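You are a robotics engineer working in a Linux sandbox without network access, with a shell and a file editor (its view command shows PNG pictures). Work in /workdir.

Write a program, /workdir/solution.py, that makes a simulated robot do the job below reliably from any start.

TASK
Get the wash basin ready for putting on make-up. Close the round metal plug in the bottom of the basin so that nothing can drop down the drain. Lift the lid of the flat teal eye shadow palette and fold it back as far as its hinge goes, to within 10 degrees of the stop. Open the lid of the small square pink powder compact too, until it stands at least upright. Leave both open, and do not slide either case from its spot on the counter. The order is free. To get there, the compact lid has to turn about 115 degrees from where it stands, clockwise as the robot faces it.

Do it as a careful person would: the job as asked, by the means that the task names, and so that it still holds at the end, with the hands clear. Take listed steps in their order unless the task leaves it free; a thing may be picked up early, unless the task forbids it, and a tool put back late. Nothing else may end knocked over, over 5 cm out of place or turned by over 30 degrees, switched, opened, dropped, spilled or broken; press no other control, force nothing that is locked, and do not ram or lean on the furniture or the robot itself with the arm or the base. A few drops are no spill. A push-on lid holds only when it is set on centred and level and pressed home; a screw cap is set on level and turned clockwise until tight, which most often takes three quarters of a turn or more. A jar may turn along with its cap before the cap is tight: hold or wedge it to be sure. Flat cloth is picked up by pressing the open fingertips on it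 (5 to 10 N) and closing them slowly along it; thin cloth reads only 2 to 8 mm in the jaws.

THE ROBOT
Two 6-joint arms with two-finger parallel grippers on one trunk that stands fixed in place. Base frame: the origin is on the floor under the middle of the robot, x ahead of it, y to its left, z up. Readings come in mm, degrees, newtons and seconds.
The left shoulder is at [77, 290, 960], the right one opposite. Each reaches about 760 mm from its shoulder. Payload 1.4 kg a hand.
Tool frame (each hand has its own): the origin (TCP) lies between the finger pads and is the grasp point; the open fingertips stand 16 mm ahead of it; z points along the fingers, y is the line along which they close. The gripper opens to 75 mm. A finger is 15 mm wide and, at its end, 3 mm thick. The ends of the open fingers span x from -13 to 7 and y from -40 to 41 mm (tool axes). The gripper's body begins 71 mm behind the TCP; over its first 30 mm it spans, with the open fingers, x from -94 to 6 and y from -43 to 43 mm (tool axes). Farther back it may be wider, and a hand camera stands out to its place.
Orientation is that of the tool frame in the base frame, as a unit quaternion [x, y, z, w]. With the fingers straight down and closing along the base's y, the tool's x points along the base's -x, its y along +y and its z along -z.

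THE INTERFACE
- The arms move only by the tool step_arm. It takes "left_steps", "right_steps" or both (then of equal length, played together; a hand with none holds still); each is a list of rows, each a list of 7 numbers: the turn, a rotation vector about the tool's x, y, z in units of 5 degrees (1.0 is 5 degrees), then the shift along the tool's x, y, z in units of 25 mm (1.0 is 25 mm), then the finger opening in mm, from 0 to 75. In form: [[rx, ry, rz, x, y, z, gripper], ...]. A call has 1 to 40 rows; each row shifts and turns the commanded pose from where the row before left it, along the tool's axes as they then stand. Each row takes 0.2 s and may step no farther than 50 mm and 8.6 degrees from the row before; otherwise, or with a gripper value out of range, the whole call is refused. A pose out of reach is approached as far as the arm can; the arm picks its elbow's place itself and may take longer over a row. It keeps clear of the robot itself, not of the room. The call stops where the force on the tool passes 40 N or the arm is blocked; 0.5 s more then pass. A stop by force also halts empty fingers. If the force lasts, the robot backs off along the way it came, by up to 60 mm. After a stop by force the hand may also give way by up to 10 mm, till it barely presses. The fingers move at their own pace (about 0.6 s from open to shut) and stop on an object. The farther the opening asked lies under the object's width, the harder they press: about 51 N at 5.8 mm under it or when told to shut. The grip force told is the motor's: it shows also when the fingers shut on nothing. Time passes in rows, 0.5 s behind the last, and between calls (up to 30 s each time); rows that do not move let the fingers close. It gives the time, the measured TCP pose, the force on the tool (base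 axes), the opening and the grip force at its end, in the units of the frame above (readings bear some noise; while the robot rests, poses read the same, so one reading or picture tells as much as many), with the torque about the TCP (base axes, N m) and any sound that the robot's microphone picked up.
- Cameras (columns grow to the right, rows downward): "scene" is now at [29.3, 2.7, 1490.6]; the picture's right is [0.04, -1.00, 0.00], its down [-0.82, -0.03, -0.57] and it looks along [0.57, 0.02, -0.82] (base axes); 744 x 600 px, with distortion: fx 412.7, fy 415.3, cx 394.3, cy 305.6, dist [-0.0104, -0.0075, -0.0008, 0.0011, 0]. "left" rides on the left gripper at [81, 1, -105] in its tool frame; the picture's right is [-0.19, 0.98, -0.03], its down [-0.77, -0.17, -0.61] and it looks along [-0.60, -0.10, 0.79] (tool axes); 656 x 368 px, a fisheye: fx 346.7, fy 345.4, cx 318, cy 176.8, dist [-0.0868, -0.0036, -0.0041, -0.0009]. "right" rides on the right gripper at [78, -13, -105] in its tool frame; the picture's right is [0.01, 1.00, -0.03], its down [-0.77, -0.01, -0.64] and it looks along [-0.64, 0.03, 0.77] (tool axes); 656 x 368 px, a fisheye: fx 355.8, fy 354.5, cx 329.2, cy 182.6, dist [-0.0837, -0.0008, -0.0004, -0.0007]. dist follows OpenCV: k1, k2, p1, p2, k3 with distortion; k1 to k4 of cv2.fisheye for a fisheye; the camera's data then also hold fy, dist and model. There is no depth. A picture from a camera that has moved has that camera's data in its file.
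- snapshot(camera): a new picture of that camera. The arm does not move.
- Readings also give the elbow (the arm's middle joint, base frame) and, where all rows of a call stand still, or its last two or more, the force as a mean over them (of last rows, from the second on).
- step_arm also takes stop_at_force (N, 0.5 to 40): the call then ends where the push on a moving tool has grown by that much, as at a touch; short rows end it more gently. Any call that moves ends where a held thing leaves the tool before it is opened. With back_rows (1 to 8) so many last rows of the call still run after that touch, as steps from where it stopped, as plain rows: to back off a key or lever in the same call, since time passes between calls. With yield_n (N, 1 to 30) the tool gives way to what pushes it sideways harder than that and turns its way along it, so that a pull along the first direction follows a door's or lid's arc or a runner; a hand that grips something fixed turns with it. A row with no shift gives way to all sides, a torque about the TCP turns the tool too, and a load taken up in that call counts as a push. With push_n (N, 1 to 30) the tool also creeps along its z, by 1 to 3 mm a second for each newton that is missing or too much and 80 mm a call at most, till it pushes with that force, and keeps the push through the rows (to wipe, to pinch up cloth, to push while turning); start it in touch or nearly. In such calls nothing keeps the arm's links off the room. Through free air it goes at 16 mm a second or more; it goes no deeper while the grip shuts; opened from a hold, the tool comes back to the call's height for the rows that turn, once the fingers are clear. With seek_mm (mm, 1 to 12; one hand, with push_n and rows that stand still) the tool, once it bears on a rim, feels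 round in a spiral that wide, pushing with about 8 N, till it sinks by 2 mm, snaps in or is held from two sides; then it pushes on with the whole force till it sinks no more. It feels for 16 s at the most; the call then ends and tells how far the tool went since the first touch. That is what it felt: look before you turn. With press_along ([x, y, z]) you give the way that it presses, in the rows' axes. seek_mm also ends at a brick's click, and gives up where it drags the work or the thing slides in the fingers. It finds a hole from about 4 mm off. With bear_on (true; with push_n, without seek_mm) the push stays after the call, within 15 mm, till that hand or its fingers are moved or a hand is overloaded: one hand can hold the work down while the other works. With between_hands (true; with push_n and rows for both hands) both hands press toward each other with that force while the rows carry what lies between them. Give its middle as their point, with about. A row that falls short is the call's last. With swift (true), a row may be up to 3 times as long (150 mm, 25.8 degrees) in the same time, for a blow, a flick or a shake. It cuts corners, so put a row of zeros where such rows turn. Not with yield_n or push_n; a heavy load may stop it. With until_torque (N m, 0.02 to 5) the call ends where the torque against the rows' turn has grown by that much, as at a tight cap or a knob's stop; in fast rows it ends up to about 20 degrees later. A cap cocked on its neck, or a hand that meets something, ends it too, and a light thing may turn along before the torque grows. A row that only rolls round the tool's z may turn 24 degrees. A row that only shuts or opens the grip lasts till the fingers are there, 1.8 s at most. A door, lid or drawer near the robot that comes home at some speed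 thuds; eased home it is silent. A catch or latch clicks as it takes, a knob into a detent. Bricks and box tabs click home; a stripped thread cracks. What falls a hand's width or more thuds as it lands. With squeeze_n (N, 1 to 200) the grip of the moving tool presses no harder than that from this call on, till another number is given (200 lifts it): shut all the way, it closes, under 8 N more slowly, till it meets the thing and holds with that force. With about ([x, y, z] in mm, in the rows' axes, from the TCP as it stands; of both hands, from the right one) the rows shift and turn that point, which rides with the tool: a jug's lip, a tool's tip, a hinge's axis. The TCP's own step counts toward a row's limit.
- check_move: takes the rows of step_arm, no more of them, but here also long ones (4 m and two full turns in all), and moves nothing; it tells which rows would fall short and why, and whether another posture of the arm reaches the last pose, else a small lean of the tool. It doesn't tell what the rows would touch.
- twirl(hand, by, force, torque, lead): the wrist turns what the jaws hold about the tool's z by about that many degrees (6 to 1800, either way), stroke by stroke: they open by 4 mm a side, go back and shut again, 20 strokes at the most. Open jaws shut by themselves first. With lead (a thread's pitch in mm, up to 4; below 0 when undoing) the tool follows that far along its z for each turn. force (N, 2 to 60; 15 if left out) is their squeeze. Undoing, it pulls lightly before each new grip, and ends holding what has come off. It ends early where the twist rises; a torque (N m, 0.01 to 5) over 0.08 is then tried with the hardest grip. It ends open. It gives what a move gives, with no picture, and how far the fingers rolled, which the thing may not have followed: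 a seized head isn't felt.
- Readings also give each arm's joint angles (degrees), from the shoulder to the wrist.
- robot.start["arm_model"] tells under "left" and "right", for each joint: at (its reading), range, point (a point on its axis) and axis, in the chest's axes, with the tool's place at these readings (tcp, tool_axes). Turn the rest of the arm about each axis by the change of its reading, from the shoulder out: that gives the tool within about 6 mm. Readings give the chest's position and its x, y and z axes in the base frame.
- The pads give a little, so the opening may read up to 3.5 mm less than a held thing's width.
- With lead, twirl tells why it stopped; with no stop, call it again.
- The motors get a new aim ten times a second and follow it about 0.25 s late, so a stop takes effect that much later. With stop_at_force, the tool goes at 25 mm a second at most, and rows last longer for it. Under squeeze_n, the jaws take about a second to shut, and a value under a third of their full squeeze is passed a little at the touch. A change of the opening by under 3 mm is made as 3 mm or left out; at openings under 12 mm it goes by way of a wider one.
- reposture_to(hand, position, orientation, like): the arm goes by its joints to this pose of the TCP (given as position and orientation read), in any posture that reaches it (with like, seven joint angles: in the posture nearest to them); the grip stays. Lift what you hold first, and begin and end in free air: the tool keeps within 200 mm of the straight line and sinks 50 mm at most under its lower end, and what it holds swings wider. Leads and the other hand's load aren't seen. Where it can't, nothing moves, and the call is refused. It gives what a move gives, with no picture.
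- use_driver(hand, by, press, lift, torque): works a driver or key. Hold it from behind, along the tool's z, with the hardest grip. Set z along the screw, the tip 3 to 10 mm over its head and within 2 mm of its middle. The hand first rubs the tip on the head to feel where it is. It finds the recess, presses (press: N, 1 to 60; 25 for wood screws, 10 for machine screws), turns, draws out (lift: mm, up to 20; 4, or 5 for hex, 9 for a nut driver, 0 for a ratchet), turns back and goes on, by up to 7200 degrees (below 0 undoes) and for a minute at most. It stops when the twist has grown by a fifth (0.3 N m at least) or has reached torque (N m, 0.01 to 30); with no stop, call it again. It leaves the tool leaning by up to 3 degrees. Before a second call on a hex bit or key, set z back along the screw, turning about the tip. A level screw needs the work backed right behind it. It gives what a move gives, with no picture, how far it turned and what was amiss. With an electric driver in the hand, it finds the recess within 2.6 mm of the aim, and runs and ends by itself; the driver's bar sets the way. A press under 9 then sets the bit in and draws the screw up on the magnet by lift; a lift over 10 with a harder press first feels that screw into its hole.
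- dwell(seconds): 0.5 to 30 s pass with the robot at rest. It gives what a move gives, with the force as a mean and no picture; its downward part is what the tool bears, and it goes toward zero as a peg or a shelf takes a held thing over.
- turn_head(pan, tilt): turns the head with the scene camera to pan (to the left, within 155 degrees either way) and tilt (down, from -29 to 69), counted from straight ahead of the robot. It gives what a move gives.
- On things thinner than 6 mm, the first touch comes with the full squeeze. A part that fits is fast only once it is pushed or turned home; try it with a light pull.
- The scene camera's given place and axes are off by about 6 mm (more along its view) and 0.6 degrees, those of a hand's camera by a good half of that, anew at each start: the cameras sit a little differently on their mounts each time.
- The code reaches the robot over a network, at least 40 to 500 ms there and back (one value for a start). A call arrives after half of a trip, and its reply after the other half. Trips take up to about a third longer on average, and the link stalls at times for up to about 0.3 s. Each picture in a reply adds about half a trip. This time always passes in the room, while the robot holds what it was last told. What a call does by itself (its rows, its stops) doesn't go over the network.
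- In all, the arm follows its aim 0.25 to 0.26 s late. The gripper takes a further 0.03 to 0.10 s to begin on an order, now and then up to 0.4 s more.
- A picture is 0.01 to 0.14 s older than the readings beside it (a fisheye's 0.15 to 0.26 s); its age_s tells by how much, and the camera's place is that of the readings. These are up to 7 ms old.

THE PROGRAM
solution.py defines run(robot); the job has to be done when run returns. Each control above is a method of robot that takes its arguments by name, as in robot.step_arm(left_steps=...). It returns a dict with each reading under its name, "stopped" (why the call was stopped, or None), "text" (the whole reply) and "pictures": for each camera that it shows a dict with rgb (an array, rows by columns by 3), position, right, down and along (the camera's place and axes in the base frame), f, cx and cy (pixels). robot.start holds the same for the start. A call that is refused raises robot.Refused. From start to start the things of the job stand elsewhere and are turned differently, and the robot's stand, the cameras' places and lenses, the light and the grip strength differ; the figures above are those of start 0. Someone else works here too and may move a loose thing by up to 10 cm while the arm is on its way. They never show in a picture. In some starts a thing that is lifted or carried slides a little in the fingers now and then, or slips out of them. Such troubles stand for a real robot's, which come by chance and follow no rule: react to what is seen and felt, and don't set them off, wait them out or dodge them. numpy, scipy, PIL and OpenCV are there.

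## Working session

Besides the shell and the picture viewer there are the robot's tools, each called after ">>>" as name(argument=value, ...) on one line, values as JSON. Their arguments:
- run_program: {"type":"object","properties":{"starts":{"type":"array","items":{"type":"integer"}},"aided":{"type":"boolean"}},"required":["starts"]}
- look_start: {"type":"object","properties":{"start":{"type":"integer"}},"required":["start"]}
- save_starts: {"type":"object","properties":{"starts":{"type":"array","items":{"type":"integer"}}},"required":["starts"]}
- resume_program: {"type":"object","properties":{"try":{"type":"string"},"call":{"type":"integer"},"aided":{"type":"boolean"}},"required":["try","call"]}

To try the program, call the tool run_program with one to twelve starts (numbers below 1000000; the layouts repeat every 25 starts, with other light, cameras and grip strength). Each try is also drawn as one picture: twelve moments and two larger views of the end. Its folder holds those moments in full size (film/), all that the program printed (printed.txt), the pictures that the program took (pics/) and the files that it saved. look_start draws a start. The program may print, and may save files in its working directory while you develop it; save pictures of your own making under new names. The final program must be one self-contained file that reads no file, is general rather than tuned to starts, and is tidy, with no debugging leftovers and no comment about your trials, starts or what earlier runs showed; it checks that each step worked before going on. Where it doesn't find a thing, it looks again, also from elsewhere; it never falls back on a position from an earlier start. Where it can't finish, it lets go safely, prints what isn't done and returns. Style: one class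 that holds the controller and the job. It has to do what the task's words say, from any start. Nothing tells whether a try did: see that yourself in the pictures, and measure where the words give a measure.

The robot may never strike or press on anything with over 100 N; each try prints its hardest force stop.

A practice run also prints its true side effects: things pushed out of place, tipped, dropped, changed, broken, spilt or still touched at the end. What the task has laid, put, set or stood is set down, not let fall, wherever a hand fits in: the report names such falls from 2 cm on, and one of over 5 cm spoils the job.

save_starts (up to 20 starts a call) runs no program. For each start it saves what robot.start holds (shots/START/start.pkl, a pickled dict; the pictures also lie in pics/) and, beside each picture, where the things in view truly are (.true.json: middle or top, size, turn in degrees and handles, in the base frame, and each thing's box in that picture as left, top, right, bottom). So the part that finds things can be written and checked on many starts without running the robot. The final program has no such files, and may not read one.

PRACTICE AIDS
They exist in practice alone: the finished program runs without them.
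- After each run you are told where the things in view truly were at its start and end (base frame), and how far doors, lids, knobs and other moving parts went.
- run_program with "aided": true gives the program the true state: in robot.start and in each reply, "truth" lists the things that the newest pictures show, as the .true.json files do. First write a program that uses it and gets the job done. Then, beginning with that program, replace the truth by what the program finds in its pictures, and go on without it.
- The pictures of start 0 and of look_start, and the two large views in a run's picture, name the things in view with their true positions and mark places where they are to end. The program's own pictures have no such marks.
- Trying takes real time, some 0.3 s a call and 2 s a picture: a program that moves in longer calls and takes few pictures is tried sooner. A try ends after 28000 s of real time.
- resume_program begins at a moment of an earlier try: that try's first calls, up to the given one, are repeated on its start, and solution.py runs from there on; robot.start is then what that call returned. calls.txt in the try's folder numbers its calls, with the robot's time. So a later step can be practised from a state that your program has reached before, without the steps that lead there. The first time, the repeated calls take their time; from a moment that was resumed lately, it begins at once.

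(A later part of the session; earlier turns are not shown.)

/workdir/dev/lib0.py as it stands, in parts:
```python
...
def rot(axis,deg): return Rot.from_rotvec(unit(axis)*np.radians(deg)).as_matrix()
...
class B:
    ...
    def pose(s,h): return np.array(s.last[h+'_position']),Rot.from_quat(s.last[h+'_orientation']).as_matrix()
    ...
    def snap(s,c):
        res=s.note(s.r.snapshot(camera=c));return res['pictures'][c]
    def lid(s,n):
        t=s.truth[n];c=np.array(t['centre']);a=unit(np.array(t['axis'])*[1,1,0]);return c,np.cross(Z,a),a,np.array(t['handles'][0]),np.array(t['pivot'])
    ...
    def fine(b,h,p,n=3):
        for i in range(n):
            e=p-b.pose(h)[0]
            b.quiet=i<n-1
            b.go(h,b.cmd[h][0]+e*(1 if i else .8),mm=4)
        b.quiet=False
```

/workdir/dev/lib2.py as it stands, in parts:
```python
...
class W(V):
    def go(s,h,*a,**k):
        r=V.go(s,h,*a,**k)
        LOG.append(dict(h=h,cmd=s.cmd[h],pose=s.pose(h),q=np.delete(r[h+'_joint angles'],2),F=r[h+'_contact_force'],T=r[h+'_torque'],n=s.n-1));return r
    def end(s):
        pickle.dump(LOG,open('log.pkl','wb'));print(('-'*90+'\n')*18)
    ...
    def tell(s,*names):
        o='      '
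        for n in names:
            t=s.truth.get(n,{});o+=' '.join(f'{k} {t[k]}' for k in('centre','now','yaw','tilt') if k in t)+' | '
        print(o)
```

```bash
cd /workdir && for i in 4 5 6 7 8; do echo "== e$i"; cat dev/e$i.py; done; cat dev/tile.py; ls runs/014_start20 runs/014_start20/pics | head -80; cat shots/20/pics/*scene.true.json | head -150
```

```text
== e4
def run(robot):
    b=V(robot);h='right'
    print(robot.check_move(left_steps=[[0,0,0,0,-8,0,75],[0,0,0,0,-8,0,75],[0,0,0,0,-8,0,75]]))
    print(robot.check_move(left_steps=[[0,0,0,-20,0,0,75]])['text'])
    print(robot.check_move(left_steps=[[0,0,0,-1,0,0,75]])['text'])
    c,n,a,hd,pv=b.lid('clid')
    R=frame(-Z,-n)
    b.go(h,hd+Z*80,R);b.calibrate(h)
    p0=c+Z*45
    log=[]
    for d in(a,n,Z):
        for s in(15,0,-4,-8,-12,-16,-12,-8,-4,0):
            b.quiet=True;b.go(h,p0+d*s,mm=5)
            t=b.see(h,'clid');log.append((b.cmd[h],b.pose(h),t,b.last[h+'_joint angles']))
    b.quiet=False
    pickle.dump(log,open('log.pkl','wb'))
    b.go(h,g=44)
    b.servo(h,'clid',[0,38,20],n=1)
    b.servo(h,'clid',[0,36,-3],n=2)
    b.servo(h,'clid',[0,27,-4])
    b.go(h,g=0,squeeze_n=10);b.snap(h);b.tell('clid','powder compact')
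    c0=b.cmd[h][0].copy()
    for up in(10,14,18,22,26):
        b.go(h,c0+Z*up,mm=2);b.snap(h);b.tell('clid','powder compact')
    b.go(h,c0,mm=2)
    b.go(h,g=34)
    b.go(h,c0+Z*35+n*10)
    print('\n'*2000)
== e5
def run(robot):
    b=W(robot);h='right';rng=np.random.default_rng(0)
    b.go(h,[330,-150,930],frame(-Z,[-1,-.5,0]))
    q0=ik(h,*b.cmd[h]);print(q0,b.last['right_joint angles'])
    b.quiet=True
    for i in range(30):
        p,R,_,_=fk(h,q0+rng.uniform(-1,1,6)*[2,2,2,3,3,3]);b.go(h,way=[(p,R)]*4,mm=5,deg=2)
    q=q0.copy()
    for sg in(1,-1,1):
      for i in range(12):
        q+=sg*.2;p,R,_,_=fk(h,q);b.go(h,way=[(p,R)]*4,mm=5,deg=2)
    b.quiet=False
    b.go(h,[520,-100,900],frame([1,.4,-1.3],[-1,-.4,0]));q0=ik(h,*b.cmd[h]);b.quiet=True
    for i in range(20):
        p,R,_,_=fk(h,q0+rng.uniform(-1,1,6)*[2,2,2,3,3,3]);b.go(h,way=[(p,R)]*4,mm=5,deg=2)
    b.quiet=False
    b.go(h,[330,-150,930],frame(-Z,[-1,-.5,0]))
    r=b.go(h,[330,-150,930],frame(-Z,[0,1,0]));r=b.go(h,[330,-150,930],frame(-Z,[1,1,0]));print(r['text'][-700:]);b.go(h)
    b.end()
== e6
def run(robot):
    b=W(robot);h='right'
    c,n,a,hd,pv=b.lid('clid')
    R=frame(-Z,-n)
    b.go(h,hd+Z*80,R);b.calibrate(h)
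    b.go(h,c+Z*45,R)
    b.servo(h,'clid',[0,-20,12],n=1)
    b.servo(h,'clid',[0,-22,-1.5])
    b.go(h,g=0);b.go(h);pt,Rt=b.see(h,'clid');b.tell('clid','powder compact')
    c,n,a,hd,pv=b.lid('clid')
    p0,R0=b.pose(h);pv=p0+R0@Rt.T@(pv-pt)
    for fz,fx,ang in[(10,3,0),(20,7,0),(20,7,3),(20,7,6),(20,7,9),(20,7,12),(20,7,16),(20,7,20),(20,7,25),(10,3,25),(2,0,25),(2,0,30)]:
        E=rot(a,ang);b.go(h,*b.loaded(h,pv+E@(p0-pv),E@R0,n*fx-Z*fz,pv-Z*12),mm=3,deg=1.5,tag=f'{fz} {fx} {ang}');b.snap(h);b.tell('clid','powder compact')
    b.go(h,g=75);b.snap(h);b.tell('clid','powder compact')
    b.go(h,b.cmd[h][0]+Z*50);b.snap(h);b.tell('clid','powder compact')
    b.end()
== e7
def run(robot):
    b=W(robot);h='right'
    b.go(h,g=0,squeeze_n=200);b.snap(h)
    c,n,a,hd,pv=b.lid('clid')
    b.go(h,b.cmd[h][0]+Z*20,mm=10)
    b.go(h,b.cmd[h][0]+Z*180+n*130,mm=15);b.snap(h);b.tell('clid','powder compact')
    c,n,a,hd,pv=b.lid('clid')
    RL=frame(a,-Z)
    b.go('left',c-a*110-Z*14,RL);b.snap('left');b.snap('scene')
    b.go('left',c-a*60-Z*14,RL);b.snap('left');b.snap('scene');b.snap('right')
    b.end()
== e8
def run(robot):
    b=W(robot);h='left'
    b.calibrate(h);b.snap('right')
    c,n,a,hd,pv=b.lid('clid')
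    b.go(h,b.cmd[h][0]-Z*12-n*12,mm=10)
    b.see(h,'clid');b.snap('right')
    b.servo(h,'clid',[-38,0,-24],n=2);b.snap('right')
    b.servo(h,'clid',[-20,0,-25],n=3);b.snap('right')
    b.go(h,g=0);b.go(h);b.snap(h);b.snap('right');b.tell('clid','powder compact')
    h='right';p0,R0=b.pose(h);pv=p0+R0@[6+51,0,16]
    for ang in(3,6,9,12,16,20,25,30):
        E=rot(a,ang);b.go(h,pv+E@(p0-pv),E@R0,mm=3,deg=1.5,tag=f'{ang}');print(b.last['left_contact_force'],b.last['left_torque'],b.last['left_joint angles']);b.snap('left');b.tell('clid','powder compact')
    b.end()
import sys,cv2,numpy as np
# tile.py out cols scale files...
out,cols,sc=sys.argv[1],int(sys.argv[2]),float(sys.argv[3]);ims=[]
for f in sys.argv[4:]:
    im=cv2.imread(f);im=cv2.resize(im,None,fx=sc,fy=sc,interpolation=cv2.INTER_CUBIC if sc>1 else cv2.INTER_AREA)
    cv2.putText(im,f.split('/')[-1][:-4],(5,18),0,.6,(0,0,255),2);ims.append(im)
H=max(i.shape[0] for i in ims);W=max(i.shape[1] for i in ims)
ims=[cv2.copyMakeBorder(i,0,H-i.shape[0],0,W-i.shape[1],0) for i in ims]
while len(ims)%cols: ims.append(ims[0]*0)
cv2.imwrite(out,np.vstack([np.hstack(ims[i:i+cols]) for i in range(0,len(ims),cols)]))
runs/014_start20:
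calls.txt
film
film.png
log.pkl
pics
printed.txt
solution.py

runs/014_start20/pics:
117_right.json
117_right.png
118_left.json
118_left.png
119_right.json
119_right.png
121_left.json
121_left.png
122_right.json
122_right.png
123_left.json
123_left.png
128_left.json
128_left.png
133_right.json
133_right.png
134_left.json
134_left.png
138_left.json
138_left.png
143_left.json
143_left.png
147_right.json
147_right.png
151_left.json
151_left.png
152_right.json
152_right.png
154_left.json
154_left.png
156_left.json
156_left.png
159_left.json
159_left.png
161_left.json
161_left.png
163_left.json
163_left.png
165_left.json
165_left.png
168_left.json
168_left.png
170_left.json
170_left.png
{"time_s": 0.0, "things": [{"name": "basin stopper", "centre": [558.0, -75.0, 695.0], "moves": "slides", "axis": [0.0, 0.0, 1.0], "now": 14.0, "shut_open": [0.0, 14.0], "box": [386, 304, 401, 318]}, {"name": "compact lid", "centre": [651.0, 222.0, 808.0], "handles": [[656.0, 260.0, 808.0]], "moves": "turns", "axis": [0.99, -0.13, 0.0], "pivot": [647.0, 185.0, 805.0], "now": -0.0, "shut_open": [0.0, 115.0], "box": [251, 228, 291, 275]}, {"name": "compact lid", "centre": [282.0, -99.0, 806.0], "handles": [[303.0, -83.0, 806.0]], "moves": "turns", "axis": [0.63, -0.78, 0.0], "pivot": [262.0, -116.0, 803.0], "now": -0.0, "shut_open": [0.0, 115.0], "box": [398, 385, 438, 424]}, {"name": "bath soap box", "centre": [509.0, -349.0, 1049.0], "size": [88.0, 56.0, 30.0], "yaw": -138.0, "tilt": 0, "foot_top_z": [1034.0, 1064.0], "box": [544, 187, 617, 242]}, {"name": "soap pump", "centre": [473.0, -282.0, 967.0], "handles": [[467.0, -286.0, 974.0]], "moves": "slides", "axis": [0.0, 0.0, -1.0], "now": -0.0, "shut_open": [0.0, 12.0], "box": [506, 250, 537, 276]}, {"name": "soap bottle", "centre": [467.0, -286.0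, 869.0], "size": [82.0, 56.0, 154.0], "yaw": -173.0, "tilt": 0, "foot_top_z": [792.0, 946.0], "box": [485, 269, 535, 336]}, {"name": "small rubber duck", "centre": [551.0, -296.0, 1053.0], "size": [31.0, 38.0, 37.0], "yaw": -168.0, "tilt": 0, "foot_top_z": [1034.0, 1071.0], "box": [527, 186, 554, 208]}, {"name": "sprayer trigger", "centre": [232.0, -472.0, 679.0], "handles": [[231.0, -471.0, 665.0]], "moves": "turns", "axis": [-0.74, -0.67, 0.0], "pivot": [234.0, -474.0, 708.0], "now": -0.0, "shut_open": [0.0, 9.0], "box": [589, 445, 609, 458]}, {"name": "framed picture", "centre": [111.0, -728.0, 915.0], "size": [328.0, 20.0, 330.0], "yaw": -138.0, "tilt": 7, "foot_top_z": [750.0, 1080.0], "box": [692, 422, 746, 462]}, {"name": "bidet sprayer", "centre": [263.0, -492.0, 659.0], "size": [60.0, 51.0, 157.0], "yaw": 132.0, "tilt": 0, "foot_top_z": [580.0, 738.0], "box": [584, 416, 624, 459]}, {"name": "body lotion bottle", "centre": [68.0, -667.0, 834.0], "size": [92.0, 50.0, 169.0], "yaw": -150.0, "tilt": 0, "foot_top_z": [750.0, 919.0]}, {"name": "flush lever", "centre": [108.0, -474.0, 679.0], "handles": [[71.0, -493.0, 671.0]], "moves": "turns", "axis": [0.67, -0.74, 0.0], "pivot": [134.0, -473.0, 682.0], "now": -0.0, "shut_open": [0.0, 32.0]}, {"name": "tip-out tray", "centre": [452.0, 101.0, 659.0], "handles": [[449.0, 105.0, 712.0]], "moves": "turns", "axis": [-0.74, -0.67, 0.0], "pivot": [444.0, 111.0, 606.0], "now": -0.0, "shut_open": [0.0, 40.0], "box": [253, 286, 407, 461]}, {"name": "eye shadow palette", "centre": [651.0, 222.0, 798.0], "size": [135.0, 73.0, 11.0], "yaw": 173.0, "tilt": 0, "foot_top_z": [792.0, 804.0], "box": [259, 233, 291, 277]}, {"name": "powder compact", "centre": [282.0, -100.0, 797.0], "size": [55.0, 51.0, 10.0], "yaw": 129.0, "tilt": 0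, "foot_top_z": [792.0, 803.0], "box": [397, 404, 437, 426]}, {"name": "toothbrush", "centre": [599.0, -296.0, 1124.0], "size": [180.0, 11.0, 15.0], "yaw": -48.0, "tilt": 90, "foot_top_z": [1034.0, 1214.0], "box": [533, 80, 578, 167]}]}
```

View /workdir/start0/pics/000_scene.png

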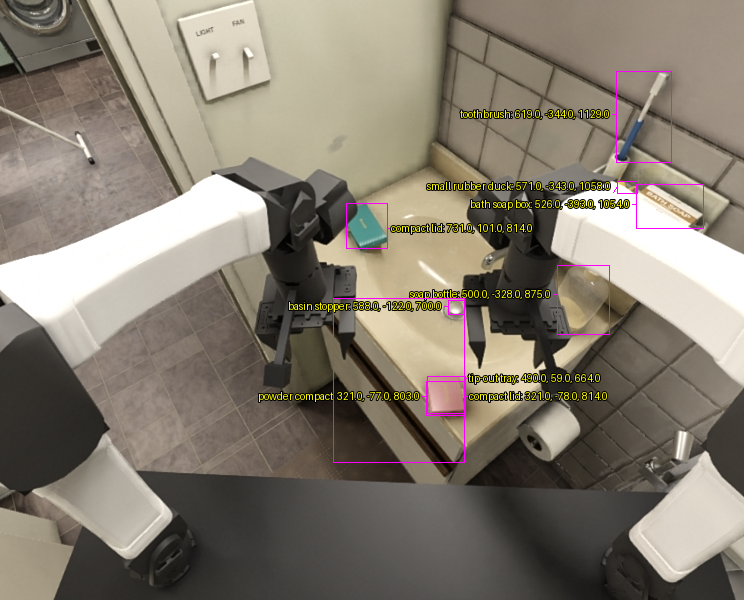

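```bash
cd /workdir && cat runs/014_start20/printed.txt | cut -c1-220 | head -70; python dev/tile.py dev/t.png 2 1 runs/014_start20/pics/{147_right,151_left,152_right,163_left,168_left,170_left}.png
```

```text
calib [-0.3 -3.1  3.1] [0.  0.  0.1] [ 0.1 -0.1 -0.2  0.1]
3  t 80.3 p [302.8   5.6 922.6] err [ 1.2 -2.8  2.1] [ 0.  -0.2 -0.1] F [1.0, 1.1, 2.9] g 74.9 None
   see 96 0.31 true-read [  5.9  14.1 -12.9] [ 6.1 -0.1 -2.3] tip a,n,z [-55.1  11.9 -44.2]
   see 104 0.29 true-read [  5.3  14.  -13.1] [ 5.8  0.2 -2. ] tip a,n,z [-55.4  11.5 -44.4]
9  t 85.6 p [305.2 -15.4 944.2] err [-0.5 -0.6 -4.7] [0.7 0.1 0. ] F [0.7, 0.0, -2.5] g 74.9 None
   see 79 0.23 true-read [  4.2  13.8 -15.7] [ 5.3  0.2 -0.8] tip a,n,z [-38.3  -0.6 -25.4]
13  t 88.5 p [305.3 -15.3 945.7] err [-2.2 -0.  -4.8] [0.7 0.1 0. ] F [-0.3, 1.2, -2.5] g 74.9 None
   see 89 0.21 true-read [  3.9  14.2 -15.8] [ 5.4  0.2 -1. ] tip a,n,z [-38.8  -0.5 -24.1]
18  t 92.7 p [318.3 -30.5 944.1] err [-1.5 -0.2 -3.5] [ 0.5 -0.1  0.1] F [-1.7, 0.4, -3.9] g 74.9 None
   see 83 0.22 true-read [  4.1  12.2 -16.3] [ 4.9  0.2 -1.1] tip a,n,z [-17.   -1.2 -26.1]
22  t 95.7 p [316.6 -26.7 944.3] err [-0.3 -3.4 -3.4] [ 0.6 -0.   0.2] F [1.1, -2.8, -2.6] g 74.9 None
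   see 91 0.24 true-read [  3.5  12.  -16.2] [ 5.   0.4 -1.2] tip a,n,z [-21.3  -0.7 -25.8]
26  t 98.7 p [317.5 -26.5 945.2] err [-1.  -0.1 -4.1] [ 0.6 -0.   0.2] F [-1.0, 0.8, -2.4] g 74.9 None
28  t 100.5 p [317.3 -26.9 945.4] err [-1.2 -0.5 -3.9] [ 0.5 -0.1 -0.2] F [-0.6, -0.2, 0.0] g 50.0 None
29  t 101.4 p [317.3 -26.9 945.4] err [-1.2 -0.5 -3.9] [ 0.5 -0.1 -0.2] F [-0.4, 0.4, 0.2] g 50.0 None
      centre [343.0, -43.0, 946.0] now -0.0 | centre [343.0, -43.0, 938.0] yaw 129.0 tilt 1 | 
32 3 t 103.5 p [370.7 -32.5 954.4] err [ 0.8  1.2 -7.5] [-0.8  1.  -0. ] F [5.1, 4.7, 1.9] g 14.3 None
[0.1, -0.1, 0.0] [-0.11, -0.04, 0.01] [53.5, 5.6, 0.0, 155.8, -66.2, 94.7, 2.3]
      centre [343.0, -43.0, 945.0] now -0.0 | centre [343.0, -43.0, 936.0] yaw 129.0 tilt 1 | 
34 6 t 105.0 p [370.8 -33.  955.7] err [ 1.8  1.4 -9.1] [-0.7  1.   0. ] F [6.0, 5.3, 1.3] g 14.3 None
[-1.2, 0.6, 0.3] [0.03, -0.02, 0.04] [53.5, 5.6, 0.0, 155.8, -66.5, 94.7, 2.3]
      centre [343.0, -43.0, 947.0] now -0.0 | centre [343.0, -43.0, 938.0] yaw 129.0 tilt 1 | 
36 9 t 106.4 p [370.6 -33.6 957.6] err [  2.5   1.6 -10. ] [-0.8  1.  -0. ] F [4.5, 5.0, 1.1] g 14.3 None
[0.0, 1.0, -2.9] [-0.1, -0.06, -0.01] [53.5, 5.6, 0.0, 155.8, -67.0, 94.7, 2.3]
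      centre [344.0, -43.0, 949.0] now -0.0 | centre [344.0, -44.0, 940.0] yaw 129.0 tilt 1 | 
38 12 t 107.7 p [370.1 -34.4 959.9] err [  3.1   1.6 -10.5] [-0.8  1.   0.1] F [5.6, 4.2, 0.9] g 14.3 None
[-1.1, 0.6, -1.8] [-0.08, -0.07, 0.01] [53.5, 5.6, 0.0, 155.8, -67.6, 94.6, 2.3]
      centre [344.0, -44.0, 952.0] now -0.0 | centre [344.0, -44.0, 943.0] yaw 129.0 tilt 2 | 
40 16 t 109.2 p [369.5 -35.8 962.4] err [  4.1   1.6 -11.5] [-0.7  1.  -0.1] F [4.9, 3.7, -0.1] g 14.3 None
[-1.0, 0.1, -3.1] [-0.06, -0.07, -0.01] [53.5, 5.6, 0.0, 155.8, -68.3, 94.4, 2.3]
      centre [344.0, -45.0, 955.0] now -0.0 | centre [344.0, -46.0, 946.0] yaw 129.0 tilt 2 | 
42 20 t 110.9 p [368.6 -37.5 965.6] err [  5.    1.3 -11.8] [-0.9  1.  -0.2] F [5.6, 3.2, -0.5] g 14.3 None
[-0.9, 0.2, -1.3] [-0.06, -0.11, 0.04] [53.5, 5.6, 0.0, 155.6, -68.8, 94.2, 2.3]
      centre [343.0, -47.0, 959.0] now -0.0 | centre [344.0, -47.0, 950.0] yaw 129.0 tilt 3 | 
44 25 t 112.6 p [365.3 -41.1 971.1] err [  4.2  -0.2 -10.3] [-0.9  0.9 -0.4] F [5.0, 2.8, -0.6] g 14.0 None
[0.6, 0.1, -2.5] [-0.05, -0.1, -0.06] [53.6, 5.6, 0.0, 155.5, -69.1, 93.9, 2.3]
      centre [342.0, -49.0, 961.0] now -0.0 | centre [342.0, -50.0, 952.0] yaw 128.0 tilt 3 | 
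46 30 t 114.8 p [361.8 -43.3 984.3] err [ 3.4 -0.2 -0.9] [-0.3  0.2 -0.2] F [0.4, -0.5, 0.1] g 13.6 stopped in row 4 (right hand): the held thing left the tool; the commanded pose is now the measured one
   TEXT stopped in row 4 (right hand): the held thing left the tool; the commanded pose is now the measured one
[-0.1, -0.2, 0.3] [-0.03, 0.0, -0.01] [53.7, 5.6, 0.0, 155.5, -66.9, 94.0, 2.3]
      centre [341.0, -47.0, 950.0] now -0.0 | centre [341.0, -47.0, 941.0] yaw 128.0 tilt 1 | 
------------------------------------------------------------------------------------------
------------------------------------------------------------------------------------------
------------------------------------------------------------------------------------------
------------------------------------------------------------------------------------------
------------------------------------------------------------------------------------------
------------------------------------------------------------------------------------------
------------------------------------------------------------------------------------------
------------------------------------------------------------------------------------------
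------------------------------------------------------------------------------------------
------------------------------------------------------------------------------------------
------------------------------------------------------------------------------------------
------------------------------------------------------------------------------------------
------------------------------------------------------------------------------------------
------------------------------------------------------------------------------------------
------------------------------------------------------------------------------------------
------------------------------------------------------------------------------------------
------------------------------------------------------------------------------------------
------------------------------------------------------------------------------------------
```

View /workdir/dev/t.png

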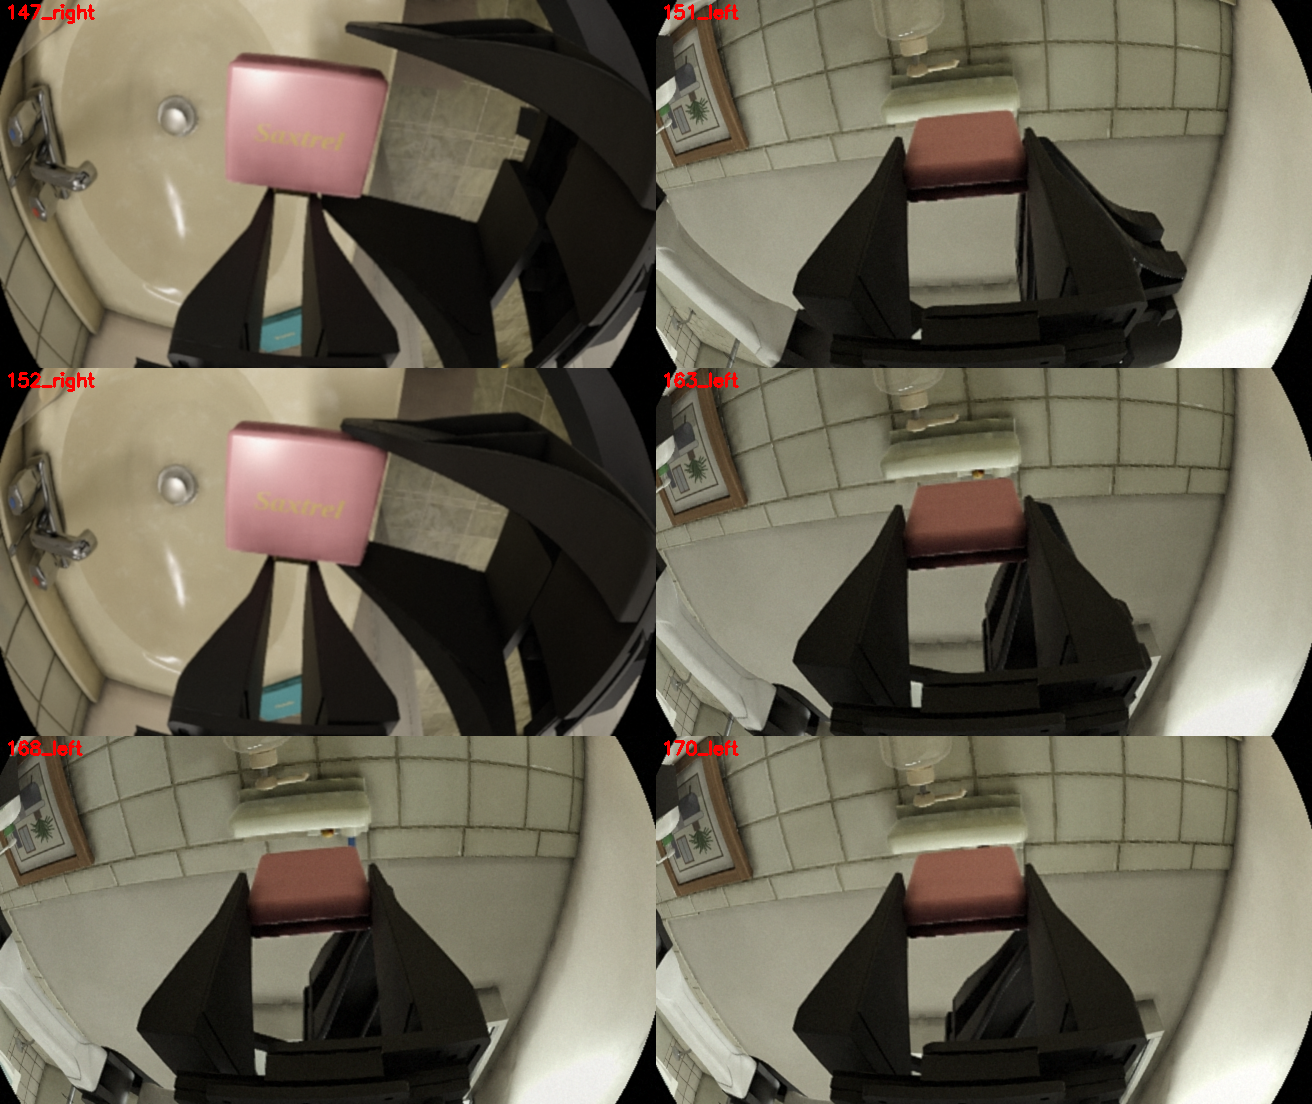

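```bash
cd /workdir && sed -n 120,135p runs/014_start20/calls.txt | cut -c1-150; cat > dev/e9.py <<'E'
def run(robot):
    b=W(robot);h='left'
    b.grip['right']=0
    b.snap('right');b.snap('left')
    c,n,a,hd,pv=b.lid('clid')
    b.fine(h,b.pose(h)[0]-Z*6-a*1)
    b.snap('right')
    b.go(h,g=0);b.go(h);b.snap(h);b.snap('right');b.tell('clid','powder compact')
    h='right';p0,R0=b.pose(h);pv=p0+R0@[6+51,0,16]
    for ang in(3,6,9,12,16,20,25,30,35,40):
        E=rot(a,ang);b.go(h,pv+E@(p0-pv),E@R0,mm=3,deg=1.5,tag=f'{ang}');print(b.last['left_contact_force'],b.last['left_torque'],b.last['left_joint angles']);b.snap('left');b.tell('clid','powder compact')
    b.snap('right')
    b.end()
E
dev/mk e9
```

```text
120 92.9 s snapshot
121 93.9 s step_arm
122 94.8 s step_arm
123 95.7 s step_arm
124 95.9 s snapshot
125 96.9 s step_arm
126 97.8 s step_arm
127 98.7 s step_arm
128 98.8 s snapshot
129 100.5 s step_arm
130 101.4 s step_arm
131 101.6 s snapshot
132 101.8 s snapshot
133 103.5 s step_arm
134 103.7 s snapshot
135 105.0 s step_arm
```

>>> resume_program(try="014_start20", call=128, aided=true)

```text
start 20: the program ran to its end; ended at 122 s after 31 calls; force stops 0; side effects: compact was pushed out of place; compact is still touched; compact/lid is still touched; picture: runs/015_start20/film.png
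truly, at the start (base frame, mm): basin stopper middle [558.0, -75.0, 695.0], slid to 14.0 (shut 0.0, open 14.0); compact lid middle [651.0, 222.0, 808.0], turned to -0.0 degrees (shut 0.0, open 115.0); compact lid middle [282.0, -99.0, 806.0], turned to -0.0 degrees (shut 0.0, open 115.0); bath soap box middle [509.0, -349.0, 1049.0], turned -138.0 degrees; soap pump middle [473.0, -282.0, 967.0], slid to -0.0 (shut 0.0, open 12.0); soap bottle middle [467.0, -286.0, 869.0], turned -173.0 degrees; small rubber duck middle [551.0, -296.0, 1053.0], turned -168.0 degrees; sprayer trigger middle [232.0, -472.0, 679.0], turned to -0.0 degrees (shut 0.0, open 9.0); framed picture middle [111.0, -728.0, 915.0], turned -138.0 degrees; bidet sprayer middle [263.0, -492.0, 659.0], turned 132.0 degrees; body lotion bottle middle [68.0, -667.0, 834.0], turned -150.0 degrees; flush lever middle [108.0, -474.0, 679.0], turned to -0.0 degrees (shut 0.0, open 32.0); tip-out tray middle [452.0, 101.0, 659.0], turned to -0.0 degrees (shut 0.0, open 40.0); eye shadow palette middle [651.0, 222.0, 798.0], turned 173.0 degrees; powder compact middle [282.0, -100.0, 797.0], turned 129.0 degrees; toothbrush middle [599.0, -296.0, 1124.0], turned -48.0 degrees
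truly, at the end (base frame, mm): basin stopper middle [558.0, -75.0, 695.0], slid to 14.0 (shut 0.0, open 14.0); compact lid middle [651.0, 222.0, 808.0], turned to -0.0 degrees (shut 0.0, open 115.0); compact lid middle [333.0, -57.0, 971.0], turned to 0.0 degrees (shut 0.0, open 115.0); powder compact middle [334.0, -58.0, 962.0], turned 125.0 degrees; soap pump middle [473.0, -282.0, 967.0], slid to -0.0 (shut 0.0, open 12.0); soap bottle middle [467.0, -286.0, 869.0], turned -173.0 degrees; small rubber duck middle [551.0, -296.0, 1053.0], turned -168.0 degrees; tip-out tray middle [452.0, 101.0, 659.0], turned to -0.0 degrees (shut 0.0, open 40.0); cold basin tap middle [599.0, -245.0, 841.0], turned to 0.0 degrees (shut 0.0, open 120.0); bath soap box middle [509.0, -349.0, 1049.0], turned -138.0 degrees; drain lift rod middle [651.0, -220.0, 864.0], slid to -0.0 (shut 0.0, open 20.0); toothbrush middle [599.0, -296.0, 1124.0], turned -48.0 degrees; hot basin tap middle [681.0, -171.0, 841.0], turned to 0.0 degrees (shut 0.0, open 120.0); eye shadow palette middle [651.0, 222.0, 798.0], turned 173.0 degrees
truly, parts that move: basin stopper slides from 0 (shut) to 14 (open) mm: 14 at the start, 14 to 14 on the way, 14 at the end; compact lid turns from 0 (shut) to 115 (open) degrees: -0 at the start, -0 to -0 on the way, -0 at the end; compact lid turns from 0 (shut) to 115 (open) degrees: -0 at the start, -0 to -0 on the way, -0 at the end; soap pump slides from 0 (shut) to 12 (open) mm: -0 at the start, -0 to -0 on the way, -0 at the end; sprayer trigger turns from 0 (shut) to 9 (open) degrees: -0 at the start, -0 to -0 on the way, -0 at the end; flush lever turns from 0 (shut) to 32 (open) degrees: -0 at the start, -0 to -0 on the way, -0 at the end; tip-out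 tray turns from 0 (shut) to 40 (open) degrees: -0 at the start, -0 to -0 on the way, -0 at the end; compact lid turns from 0 (shut) to 115 (open) degrees: 0 at the start, 0 to 0 on the way, 0 at the end
.0 tilt 4 | 
25 30 t 117.8 p [362.9 -43.  970.9] err [  4.4   0.3 -14.2] [-1.3  1.2 -0.2] F [4.4, 1.1, -4.0] g 13.3 None
[-0.6, -1.2, -1.5] [0.08, -0.12, 0.06] [53.7, 8.3, 0.0, 156.9, -74.8, 93.2, 1.8]
      centre [339.0, -50.0, 964.0] now 0.0 | centre [340.0, -51.0, 956.0] yaw 127.0 tilt 4 | 
27 35 t 119.5 p [359.9 -46.6 973. ] err [  4.4  -0.8 -15.6] [-1.6  1.5 -0.7] F [5.1, 3.4, -2.4] g 13.3 None
[-1.9, -1.1, 0.0] [0.09, -0.17, 0.06] [54.0, 8.3, 0.0, 156.8, -75.2, 92.7, 1.4]
      centre [336.0, -54.0, 967.0] now 0.0 | centre [337.0, -54.0, 958.0] yaw 126.0 tilt 5 | 
29 40 t 121.2 p [356.7 -50.2 975.8] err [  4.4  -1.8 -15.8] [-1.7  1.5 -0.9] F [8.5, 5.3, -0.9] g 13.3 None
[-2.2, -1.8, -1.1] [0.16, -0.15, 0.04] [54.2, 8.2, 0.0, 156.7, -75.7, 91.9, 1.3]
      centre [333.0, -57.0, 971.0] now 0.0 | centre [334.0, -58.0, 962.0] yaw 125.0 tilt 6 | 
------------------------------------------------------------------------------------------
------------------------------------------------------------------------------------------
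------------------------------------------------------------------------------------------
------------------------------------------------------------------------------------------
------------------------------------------------------------------------------------------
------------------------------------------------------------------------------------------
------------------------------------------------------------------------------------------
------------------------------------------------------------------------------------------
------------------------------------------------------------------------------------------
------------------------------------------------------------------------------------------
------------------------------------------------------------------------------------------
------------------------------------------------------------------------------------------
------------------------------------------------------------------------------------------
------------------------------------------------------------------------------------------
------------------------------------------------------------------------------------------
------------------------------------------------------------------------------------------
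------------------------------------------------------------------------------------------
------------------------------------------------------------------------------------------
```

```bash
cd /workdir && grep -v '^---' runs/015_start20/printed.txt | cut -c1-200; ls runs/015_start20/pics | grep png | tr '\n' ' '; python dev/tile.py dev/t.png 2 1 $(ls runs/015_start20/pics/*right.png) $(ls runs/015_start20/pics/*left.png | sed -n '2p;$p')
```

```text
5  t 102.4 p [317.4 -25.5 938.2] err [ 1.6 -2.9  6.1] [-0.5 -0.3  0. ] F [0.4, -0.5, 2.1] g 74.9 None
7  t 104.3 p [316.9 -25.8 938.7] err [ 1.1 -3.2  6.6] [-0.7 -0.5 -0.2] F [-0.1, -1.4, -0.1] g 50.0 None
8  t 105.2 p [316.9 -25.8 938.7] err [ 1.1 -3.2  6.6] [-0.7 -0.5 -0.2] F [0.7, -0.8, 0.3] g 50.0 None
      centre [344.0, -43.0, 946.0] now 0.0 | centre [343.0, -43.0, 938.0] yaw 129.0 tilt 1 | 
11 3 t 106.8 p [369.6 -32.8 955.8] err [-0.5  1.1 -6.1] [-0.3  0.8  0.2] F [4.5, 3.8, 2.7] g 13.6 None
[0.3, 0.0, 0.8] [-0.01, 0.01, 0.02] [53.4, 8.3, 0.0, 156.9, -70.5, 94.6, 2.2]
      centre [343.0, -43.0, 943.0] now -0.0 | centre [343.0, -43.0, 935.0] yaw 129.0 tilt 1 | 
13 6 t 108.3 p [369.5 -33.6 955.8] err [ 0.3  1.  -9. ] [-0.5  1.5  0.1] F [5.0, 4.2, 1.3] g 13.6 None
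[-0.8, -0.9, 1.5] [-0.03, 0.0, 0.0] [53.4, 8.3, 0.0, 156.9, -70.6, 94.6, 2.2]
      centre [343.0, -43.0, 944.0] now -0.0 | centre [343.0, -43.0, 935.0] yaw 129.0 tilt 1 | 
15 9 t 109.7 p [368.8 -33.8 957.8] err [ 0.5  1.6 -9.8] [-0.7  1.5  0.2] F [5.5, 3.8, 2.0] g 13.6 None
[0.1, -0.7, 1.5] [-0.02, -0.06, -0.04] [53.4, 8.3, 0.0, 156.9, -71.1, 94.5, 2.1]
      centre [343.0, -43.0, 946.0] now -0.0 | centre [343.0, -43.0, 937.0] yaw 129.0 tilt 1 | 
17 12 t 111.0 p [368.5 -35.  959.7] err [  1.3   1.3 -10.7] [-0.7  1.5  0.2] F [6.8, 3.5, 2.3] g 13.3 None
[0.3, -0.1, -1.1] [-0.11, -0.08, -0.06] [53.4, 8.3, 0.0, 156.9, -71.7, 94.4, 2.1]
      centre [343.0, -44.0, 949.0] now -0.0 | centre [343.0, -44.0, 940.0] yaw 129.0 tilt 2 | 
19 16 t 112.6 p [367.4 -36.2 962.3] err [  1.8   1.4 -11.6] [-0.8  1.4  0.2] F [0.5, -0.6, -2.8] g 13.6 None
[0.8, -0.7, -0.9] [-0.04, -0.12, -0.01] [53.4, 8.3, 0.0, 156.9, -72.4, 94.2, 2.0]
      centre [343.0, -45.0, 952.0] now -0.0 | centre [343.0, -45.0, 944.0] yaw 129.0 tilt 2 | 
21 20 t 114.3 p [366.3 -37.7 965.3] err [  2.5   1.3 -12.1] [-0.9  1.3  0.1] F [8.3, 7.4, 0.5] g 13.6 None
[-0.4, -1.3, 0.8] [0.27, 0.08, 0.07] [53.4, 8.3, 0.0, 156.9, -73.2, 93.9, 2.0]
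      centre [342.0, -46.0, 956.0] now -0.0 | centre [342.0, -47.0, 947.0] yaw 128.0 tilt 3 | 
23 25 t 116.0 p [364.9 -40.4 968.8] err [  3.6   0.7 -12.6] [-1.3  1.2 -0.1] F [7.5, 4.8, -0.8] g 13.3 None
[-0.1, -0.3, -0.7] [0.15, -0.02, 0.02] [53.5, 8.3, 0.0, 156.9, -74.2, 93.6, 2.0]
      centre [341.0, -48.0, 961.0] now -0.0 | centre [341.0, -49.0, 952.0] yaw 128.0 tilt 4 | 
25 30 t 117.8 p [362.9 -43.  970.9] err [  4.4   0.3 -14.2] [-1.3  1.2 -0.2] F [4.4, 1.1, -4.0] g 13.3 None
[-0.6, -1.2, -1.5] [0.08, -0.12, 0.06] [53.7, 8.3, 0.0, 156.9, -74.8, 93.2, 1.8]
      centre [339.0, -50.0, 964.0] now 0.0 | centre [340.0, -51.0, 956.0] yaw 127.0 tilt 4 | 
27 35 t 119.5 p [359.9 -46.6 973. ] err [  4.4  -0.8 -15.6] [-1.6  1.5 -0.7] F [5.1, 3.4, -2.4] g 13.3 None
[-1.9, -1.1, 0.0] [0.09, -0.17, 0.06] [54.0, 8.3, 0.0, 156.8, -75.2, 92.7, 1.4]
      centre [336.0, -54.0, 967.0] now 0.0 | centre [337.0, -54.0, 958.0] yaw 126.0 tilt 5 | 
29 40 t 121.2 p [356.7 -50.2 975.8] err [  4.4  -1.8 -15.8] [-1.7  1.5 -0.9] F [8.5, 5.3, -0.9] g 13.3 None
[-2.2, -1.8, -1.1] [0.16, -0.15, 0.04] [54.2, 8.2, 0.0, 156.7, -75.7, 91.9, 1.3]
      centre [333.0, -57.0, 971.0] now 0.0 | centre [334.0, -58.0, 962.0] yaw 125.0 tilt 6 | 

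149_right.png 150_right.png 151_left.png 156_right.png 159_left.png 160_right.png 162_left.png 165_left.png 167_left.png 169_left.png 172_left.png 174_left.png 176_left.png 178_left.png 181_left.png 183_left.png 184_right.png 
```

View /workdir/dev/t.png

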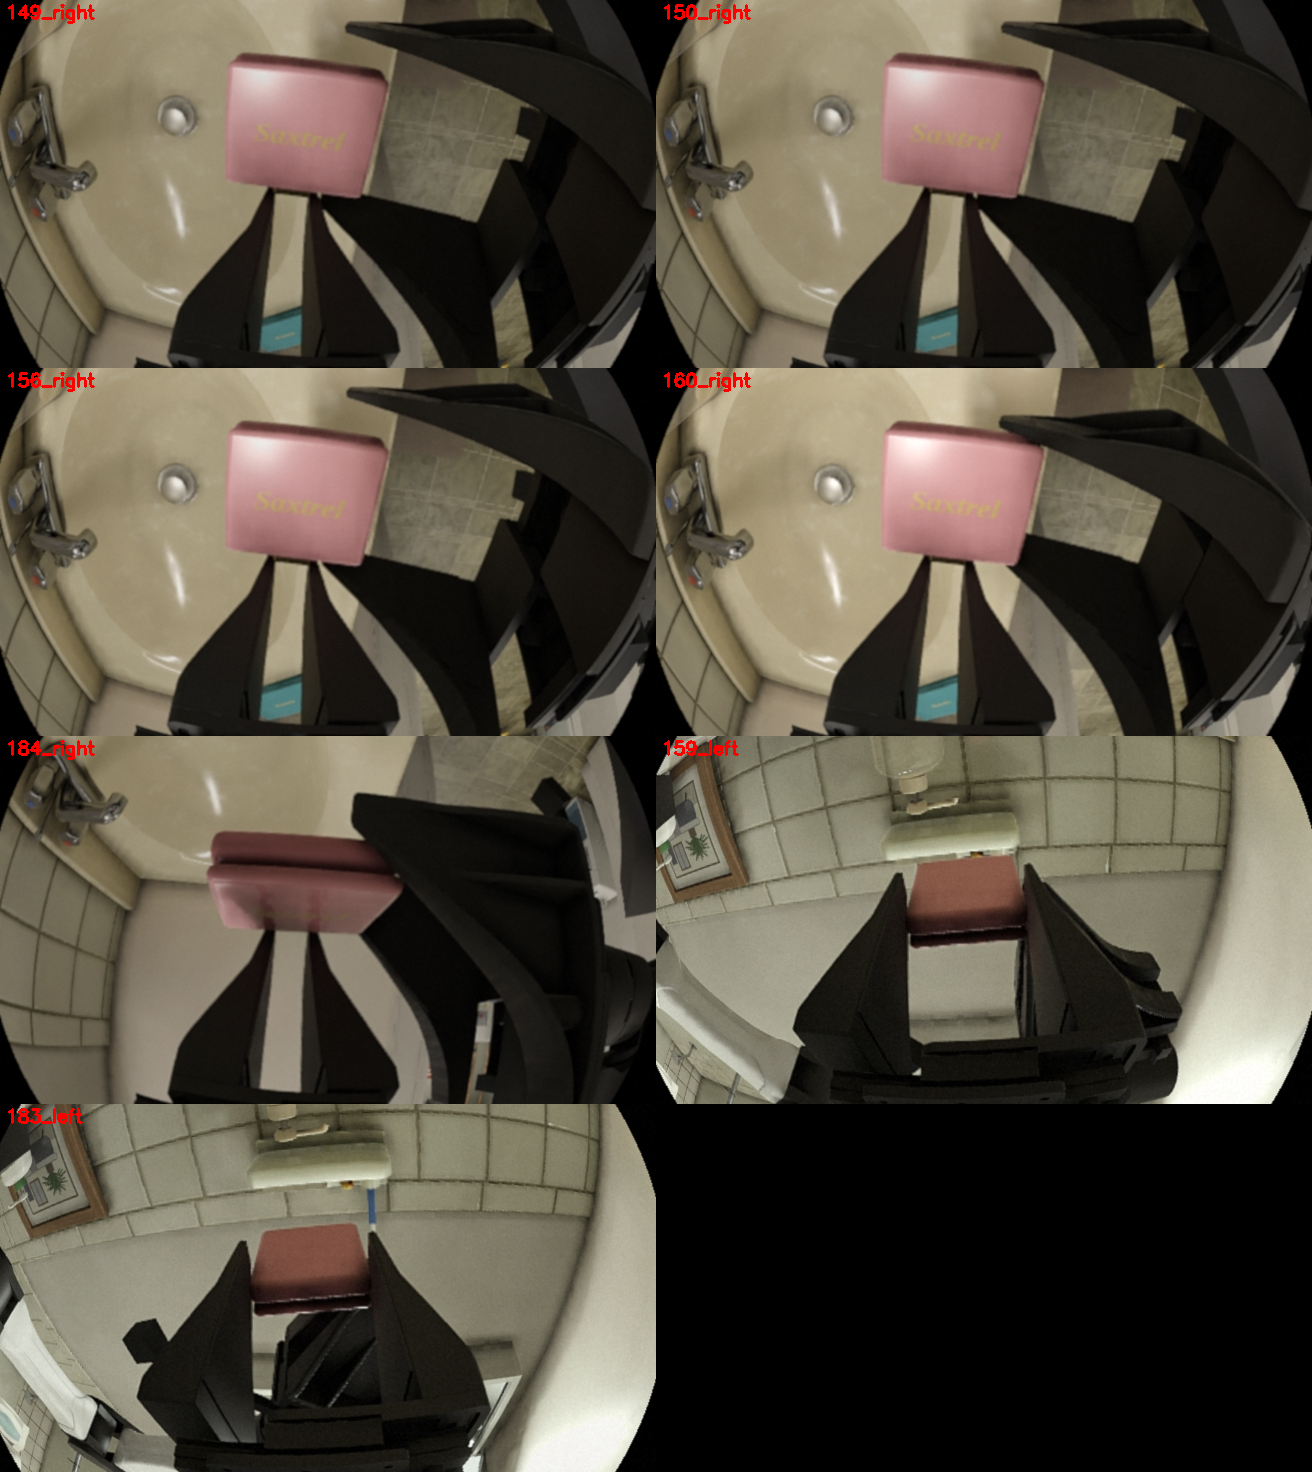

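```bash
cd /workdir && sed -i "s/print(('-'\*90+'\\\\n')\*18)/print(' '*1600)/" dev/lib2.py && grep -n "def end" -A1 dev/lib2.py; cat > dev/e9.py <<'E'
def run(robot):
    b=W(robot);h='left'
    b.grip['right']=0
    b.snap('left')
    c,n,a,hd,pv=b.lid('clid')
    b.go(h,b.cmd[h][0]-a*40)
    E=rot(np.cross(Z,a),50);p0,R0=b.pose('right')
    b.go('right',c+E@(p0-c),E@R0,mm=5,deg=3);b.go('right')
    b.snap('left');b.tell('clid','powder compact')
    cb=np.array(b.truth['powder compact']['centre'])
    Rt=Rot.from_rotvec(np.radians([5,.4,-1.2])).as_matrix()@b.pose(h)[1]
    tgt=cb+E@Z*1.5-Rt@[-5,0,16]-[3.5,12,-16.2]
    b.go(h,tgt,mm=8);b.fine(h,tgt)
    b.snap('right');b.snap('left')
    b.go(h,g=0);b.go(h);b.snap(h);b.snap('right');b.tell('clid','powder compact')
    h='right';p0,R0=b.cmd[h]
    for up in(4,8,12,16,20,25,30,35,40,45,50):
        b.go(h,p0+E@Z*up,mm=2,tag=f'{up}');print(b.last['left_contact_force'],b.last['left_position'],b.last['left_joint angles']);b.snap('left');b.tell('clid','powder compact')
        if b.truth['clid']['now']>25:break
    b.snap('right')
    b.end()
E
dev/mk e9
```

```text
31:    def end(s):
32-        pickle.dump(LOG,open('log.pkl','wb'));print(' '*1600)
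```

>>> resume_program(try="014_start20", call=128, aided=true)

```text
start 20: the program ran to its end; ended at 129 s after 38 calls; force stops 0; side effects: compact was pushed out of place; compact is still touched; compact/lid is still touched; picture: runs/016_start20/film.png
truly, at the start (base frame, mm): basin stopper middle [558.0, -75.0, 695.0], slid to 14.0 (shut 0.0, open 14.0); compact lid middle [651.0, 222.0, 808.0], turned to -0.0 degrees (shut 0.0, open 115.0); compact lid middle [282.0, -99.0, 806.0], turned to -0.0 degrees (shut 0.0, open 115.0); bath soap box middle [509.0, -349.0, 1049.0], turned -138.0 degrees; soap pump middle [473.0, -282.0, 967.0], slid to -0.0 (shut 0.0, open 12.0); soap bottle middle [467.0, -286.0, 869.0], turned -173.0 degrees; small rubber duck middle [551.0, -296.0, 1053.0], turned -168.0 degrees; sprayer trigger middle [232.0, -472.0, 679.0], turned to -0.0 degrees (shut 0.0, open 9.0); framed picture middle [111.0, -728.0, 915.0], turned -138.0 degrees; bidet sprayer middle [263.0, -492.0, 659.0], turned 132.0 degrees; body lotion bottle middle [68.0, -667.0, 834.0], turned -150.0 degrees; flush lever middle [108.0, -474.0, 679.0], turned to -0.0 degrees (shut 0.0, open 32.0); tip-out tray middle [452.0, 101.0, 659.0], turned to -0.0 degrees (shut 0.0, open 40.0); eye shadow palette middle [651.0, 222.0, 798.0], turned 173.0 degrees; powder compact middle [282.0, -100.0, 797.0], turned 129.0 degrees; toothbrush middle [599.0, -296.0, 1124.0], turned -48.0 degrees
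truly, at the end (base frame, mm): basin stopper middle [558.0, -75.0, 695.0], slid to 14.0 (shut 0.0, open 14.0); compact lid middle [651.0, 222.0, 808.0], turned to -0.0 degrees (shut 0.0, open 115.0); compact lid middle [352.0, -63.0, 938.0], turned to 0.1 degrees (shut 0.0, open 115.0); powder compact middle [349.0, -60.0, 930.0], turned 129.0 degrees; soap pump middle [473.0, -282.0, 967.0], slid to -0.0 (shut 0.0, open 12.0); soap bottle middle [467.0, -286.0, 869.0], turned -173.0 degrees; cold basin tap middle [599.0, -245.0, 841.0], turned to 0.0 degrees (shut 0.0, open 120.0); small rubber duck middle [551.0, -296.0, 1053.0], turned -168.0 degrees; tip-out tray middle [452.0, 101.0, 659.0], turned to -0.0 degrees (shut 0.0, open 40.0); drain lift rod middle [651.0, -220.0, 864.0], slid to -0.0 (shut 0.0, open 20.0); hot basin tap middle [681.0, -171.0, 841.0], turned to 0.0 degrees (shut 0.0, open 120.0); bath soap box middle [509.0, -349.0, 1049.0], turned -138.0 degrees; toothbrush middle [599.0, -296.0, 1124.0], turned -48.0 degrees; eye shadow palette middle [651.0, 222.0, 798.0], turned 173.0 degrees
truly, parts that move: basin stopper slides from 0 (shut) to 14 (open) mm: 14 at the start, 14 to 14 on the way, 14 at the end; compact lid turns from 0 (shut) to 115 (open) degrees: -0 at the start, -0 to -0 on the way, -0 at the end; compact lid turns from 0 (shut) to 115 (open) degrees: -0 at the start, -0 to -0 on the way, -0 at the end; soap pump slides from 0 (shut) to 12 (open) mm: -0 at the start, -0 to -0 on the way, -0 at the end; sprayer trigger turns from 0 (shut) to 9 (open) degrees: -0 at the start, -0 to -0 on the way, -0 at the end; flush lever turns from 0 (shut) to 32 (open) degrees: -0 at the start, -0 to -0 on the way, -0 at the end; tip-out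 tray turns from 0 (shut) to 40 (open) degrees: -0 at the start, -0 to -0 on the way, -0 at the end; compact lid turns from 0 (shut) to 115 (open) degrees: 0 at the start, 0 to 0 on the way, 0 at the end
, -1.9] [325.6, -46.5, 943.1] [54.6, 9.2, 0.0, 150.8, -64.2, 96.2, 2.6]
      centre [352.0, -60.0, 933.0] now 0.1 | centre [349.0, -57.0, 926.0] yaw 129.0 tilt 28 | 
34 45 t 126.8 p [381.  -52.2 949.9] err [-15.7  12.2 -25.6] [-15.1 -13.6  -0.9] F [0.0, 0.0, -4.6] g 13.3 None
   TEXT right hand out of reach, approached as far as the arm can: row 1 (row 1: joint 4 at its end (1 is at the shoulder); short by 4.0 mm and 0.0 degrees)
[-1.0, 1.5, -2.2] [325.2, -46.9, 943.3] [54.6, 9.2, 0.0, 150.8, -64.2, 96.0, 2.6]
      centre [352.0, -61.0, 934.0] now 0.1 | centre [349.0, -58.0, 926.0] yaw 129.0 tilt 28 | 
36 50 t 128.3 p [380.8 -53.7 951.8] err [-18.3  13.7 -26.9] [-14.8 -13.8  -0.8] F [5.4, 3.0, -1.0] g 13.3 None
[0.3, 0.8, -2.3] [325.0, -48.1, 945.5] [54.7, 8.9, 0.0, 150.6, -64.1, 95.8, 2.6]
      centre [352.0, -63.0, 937.0] now 0.1 | centre [349.0, -60.0, 929.0] yaw 129.0 tilt 27 |
```

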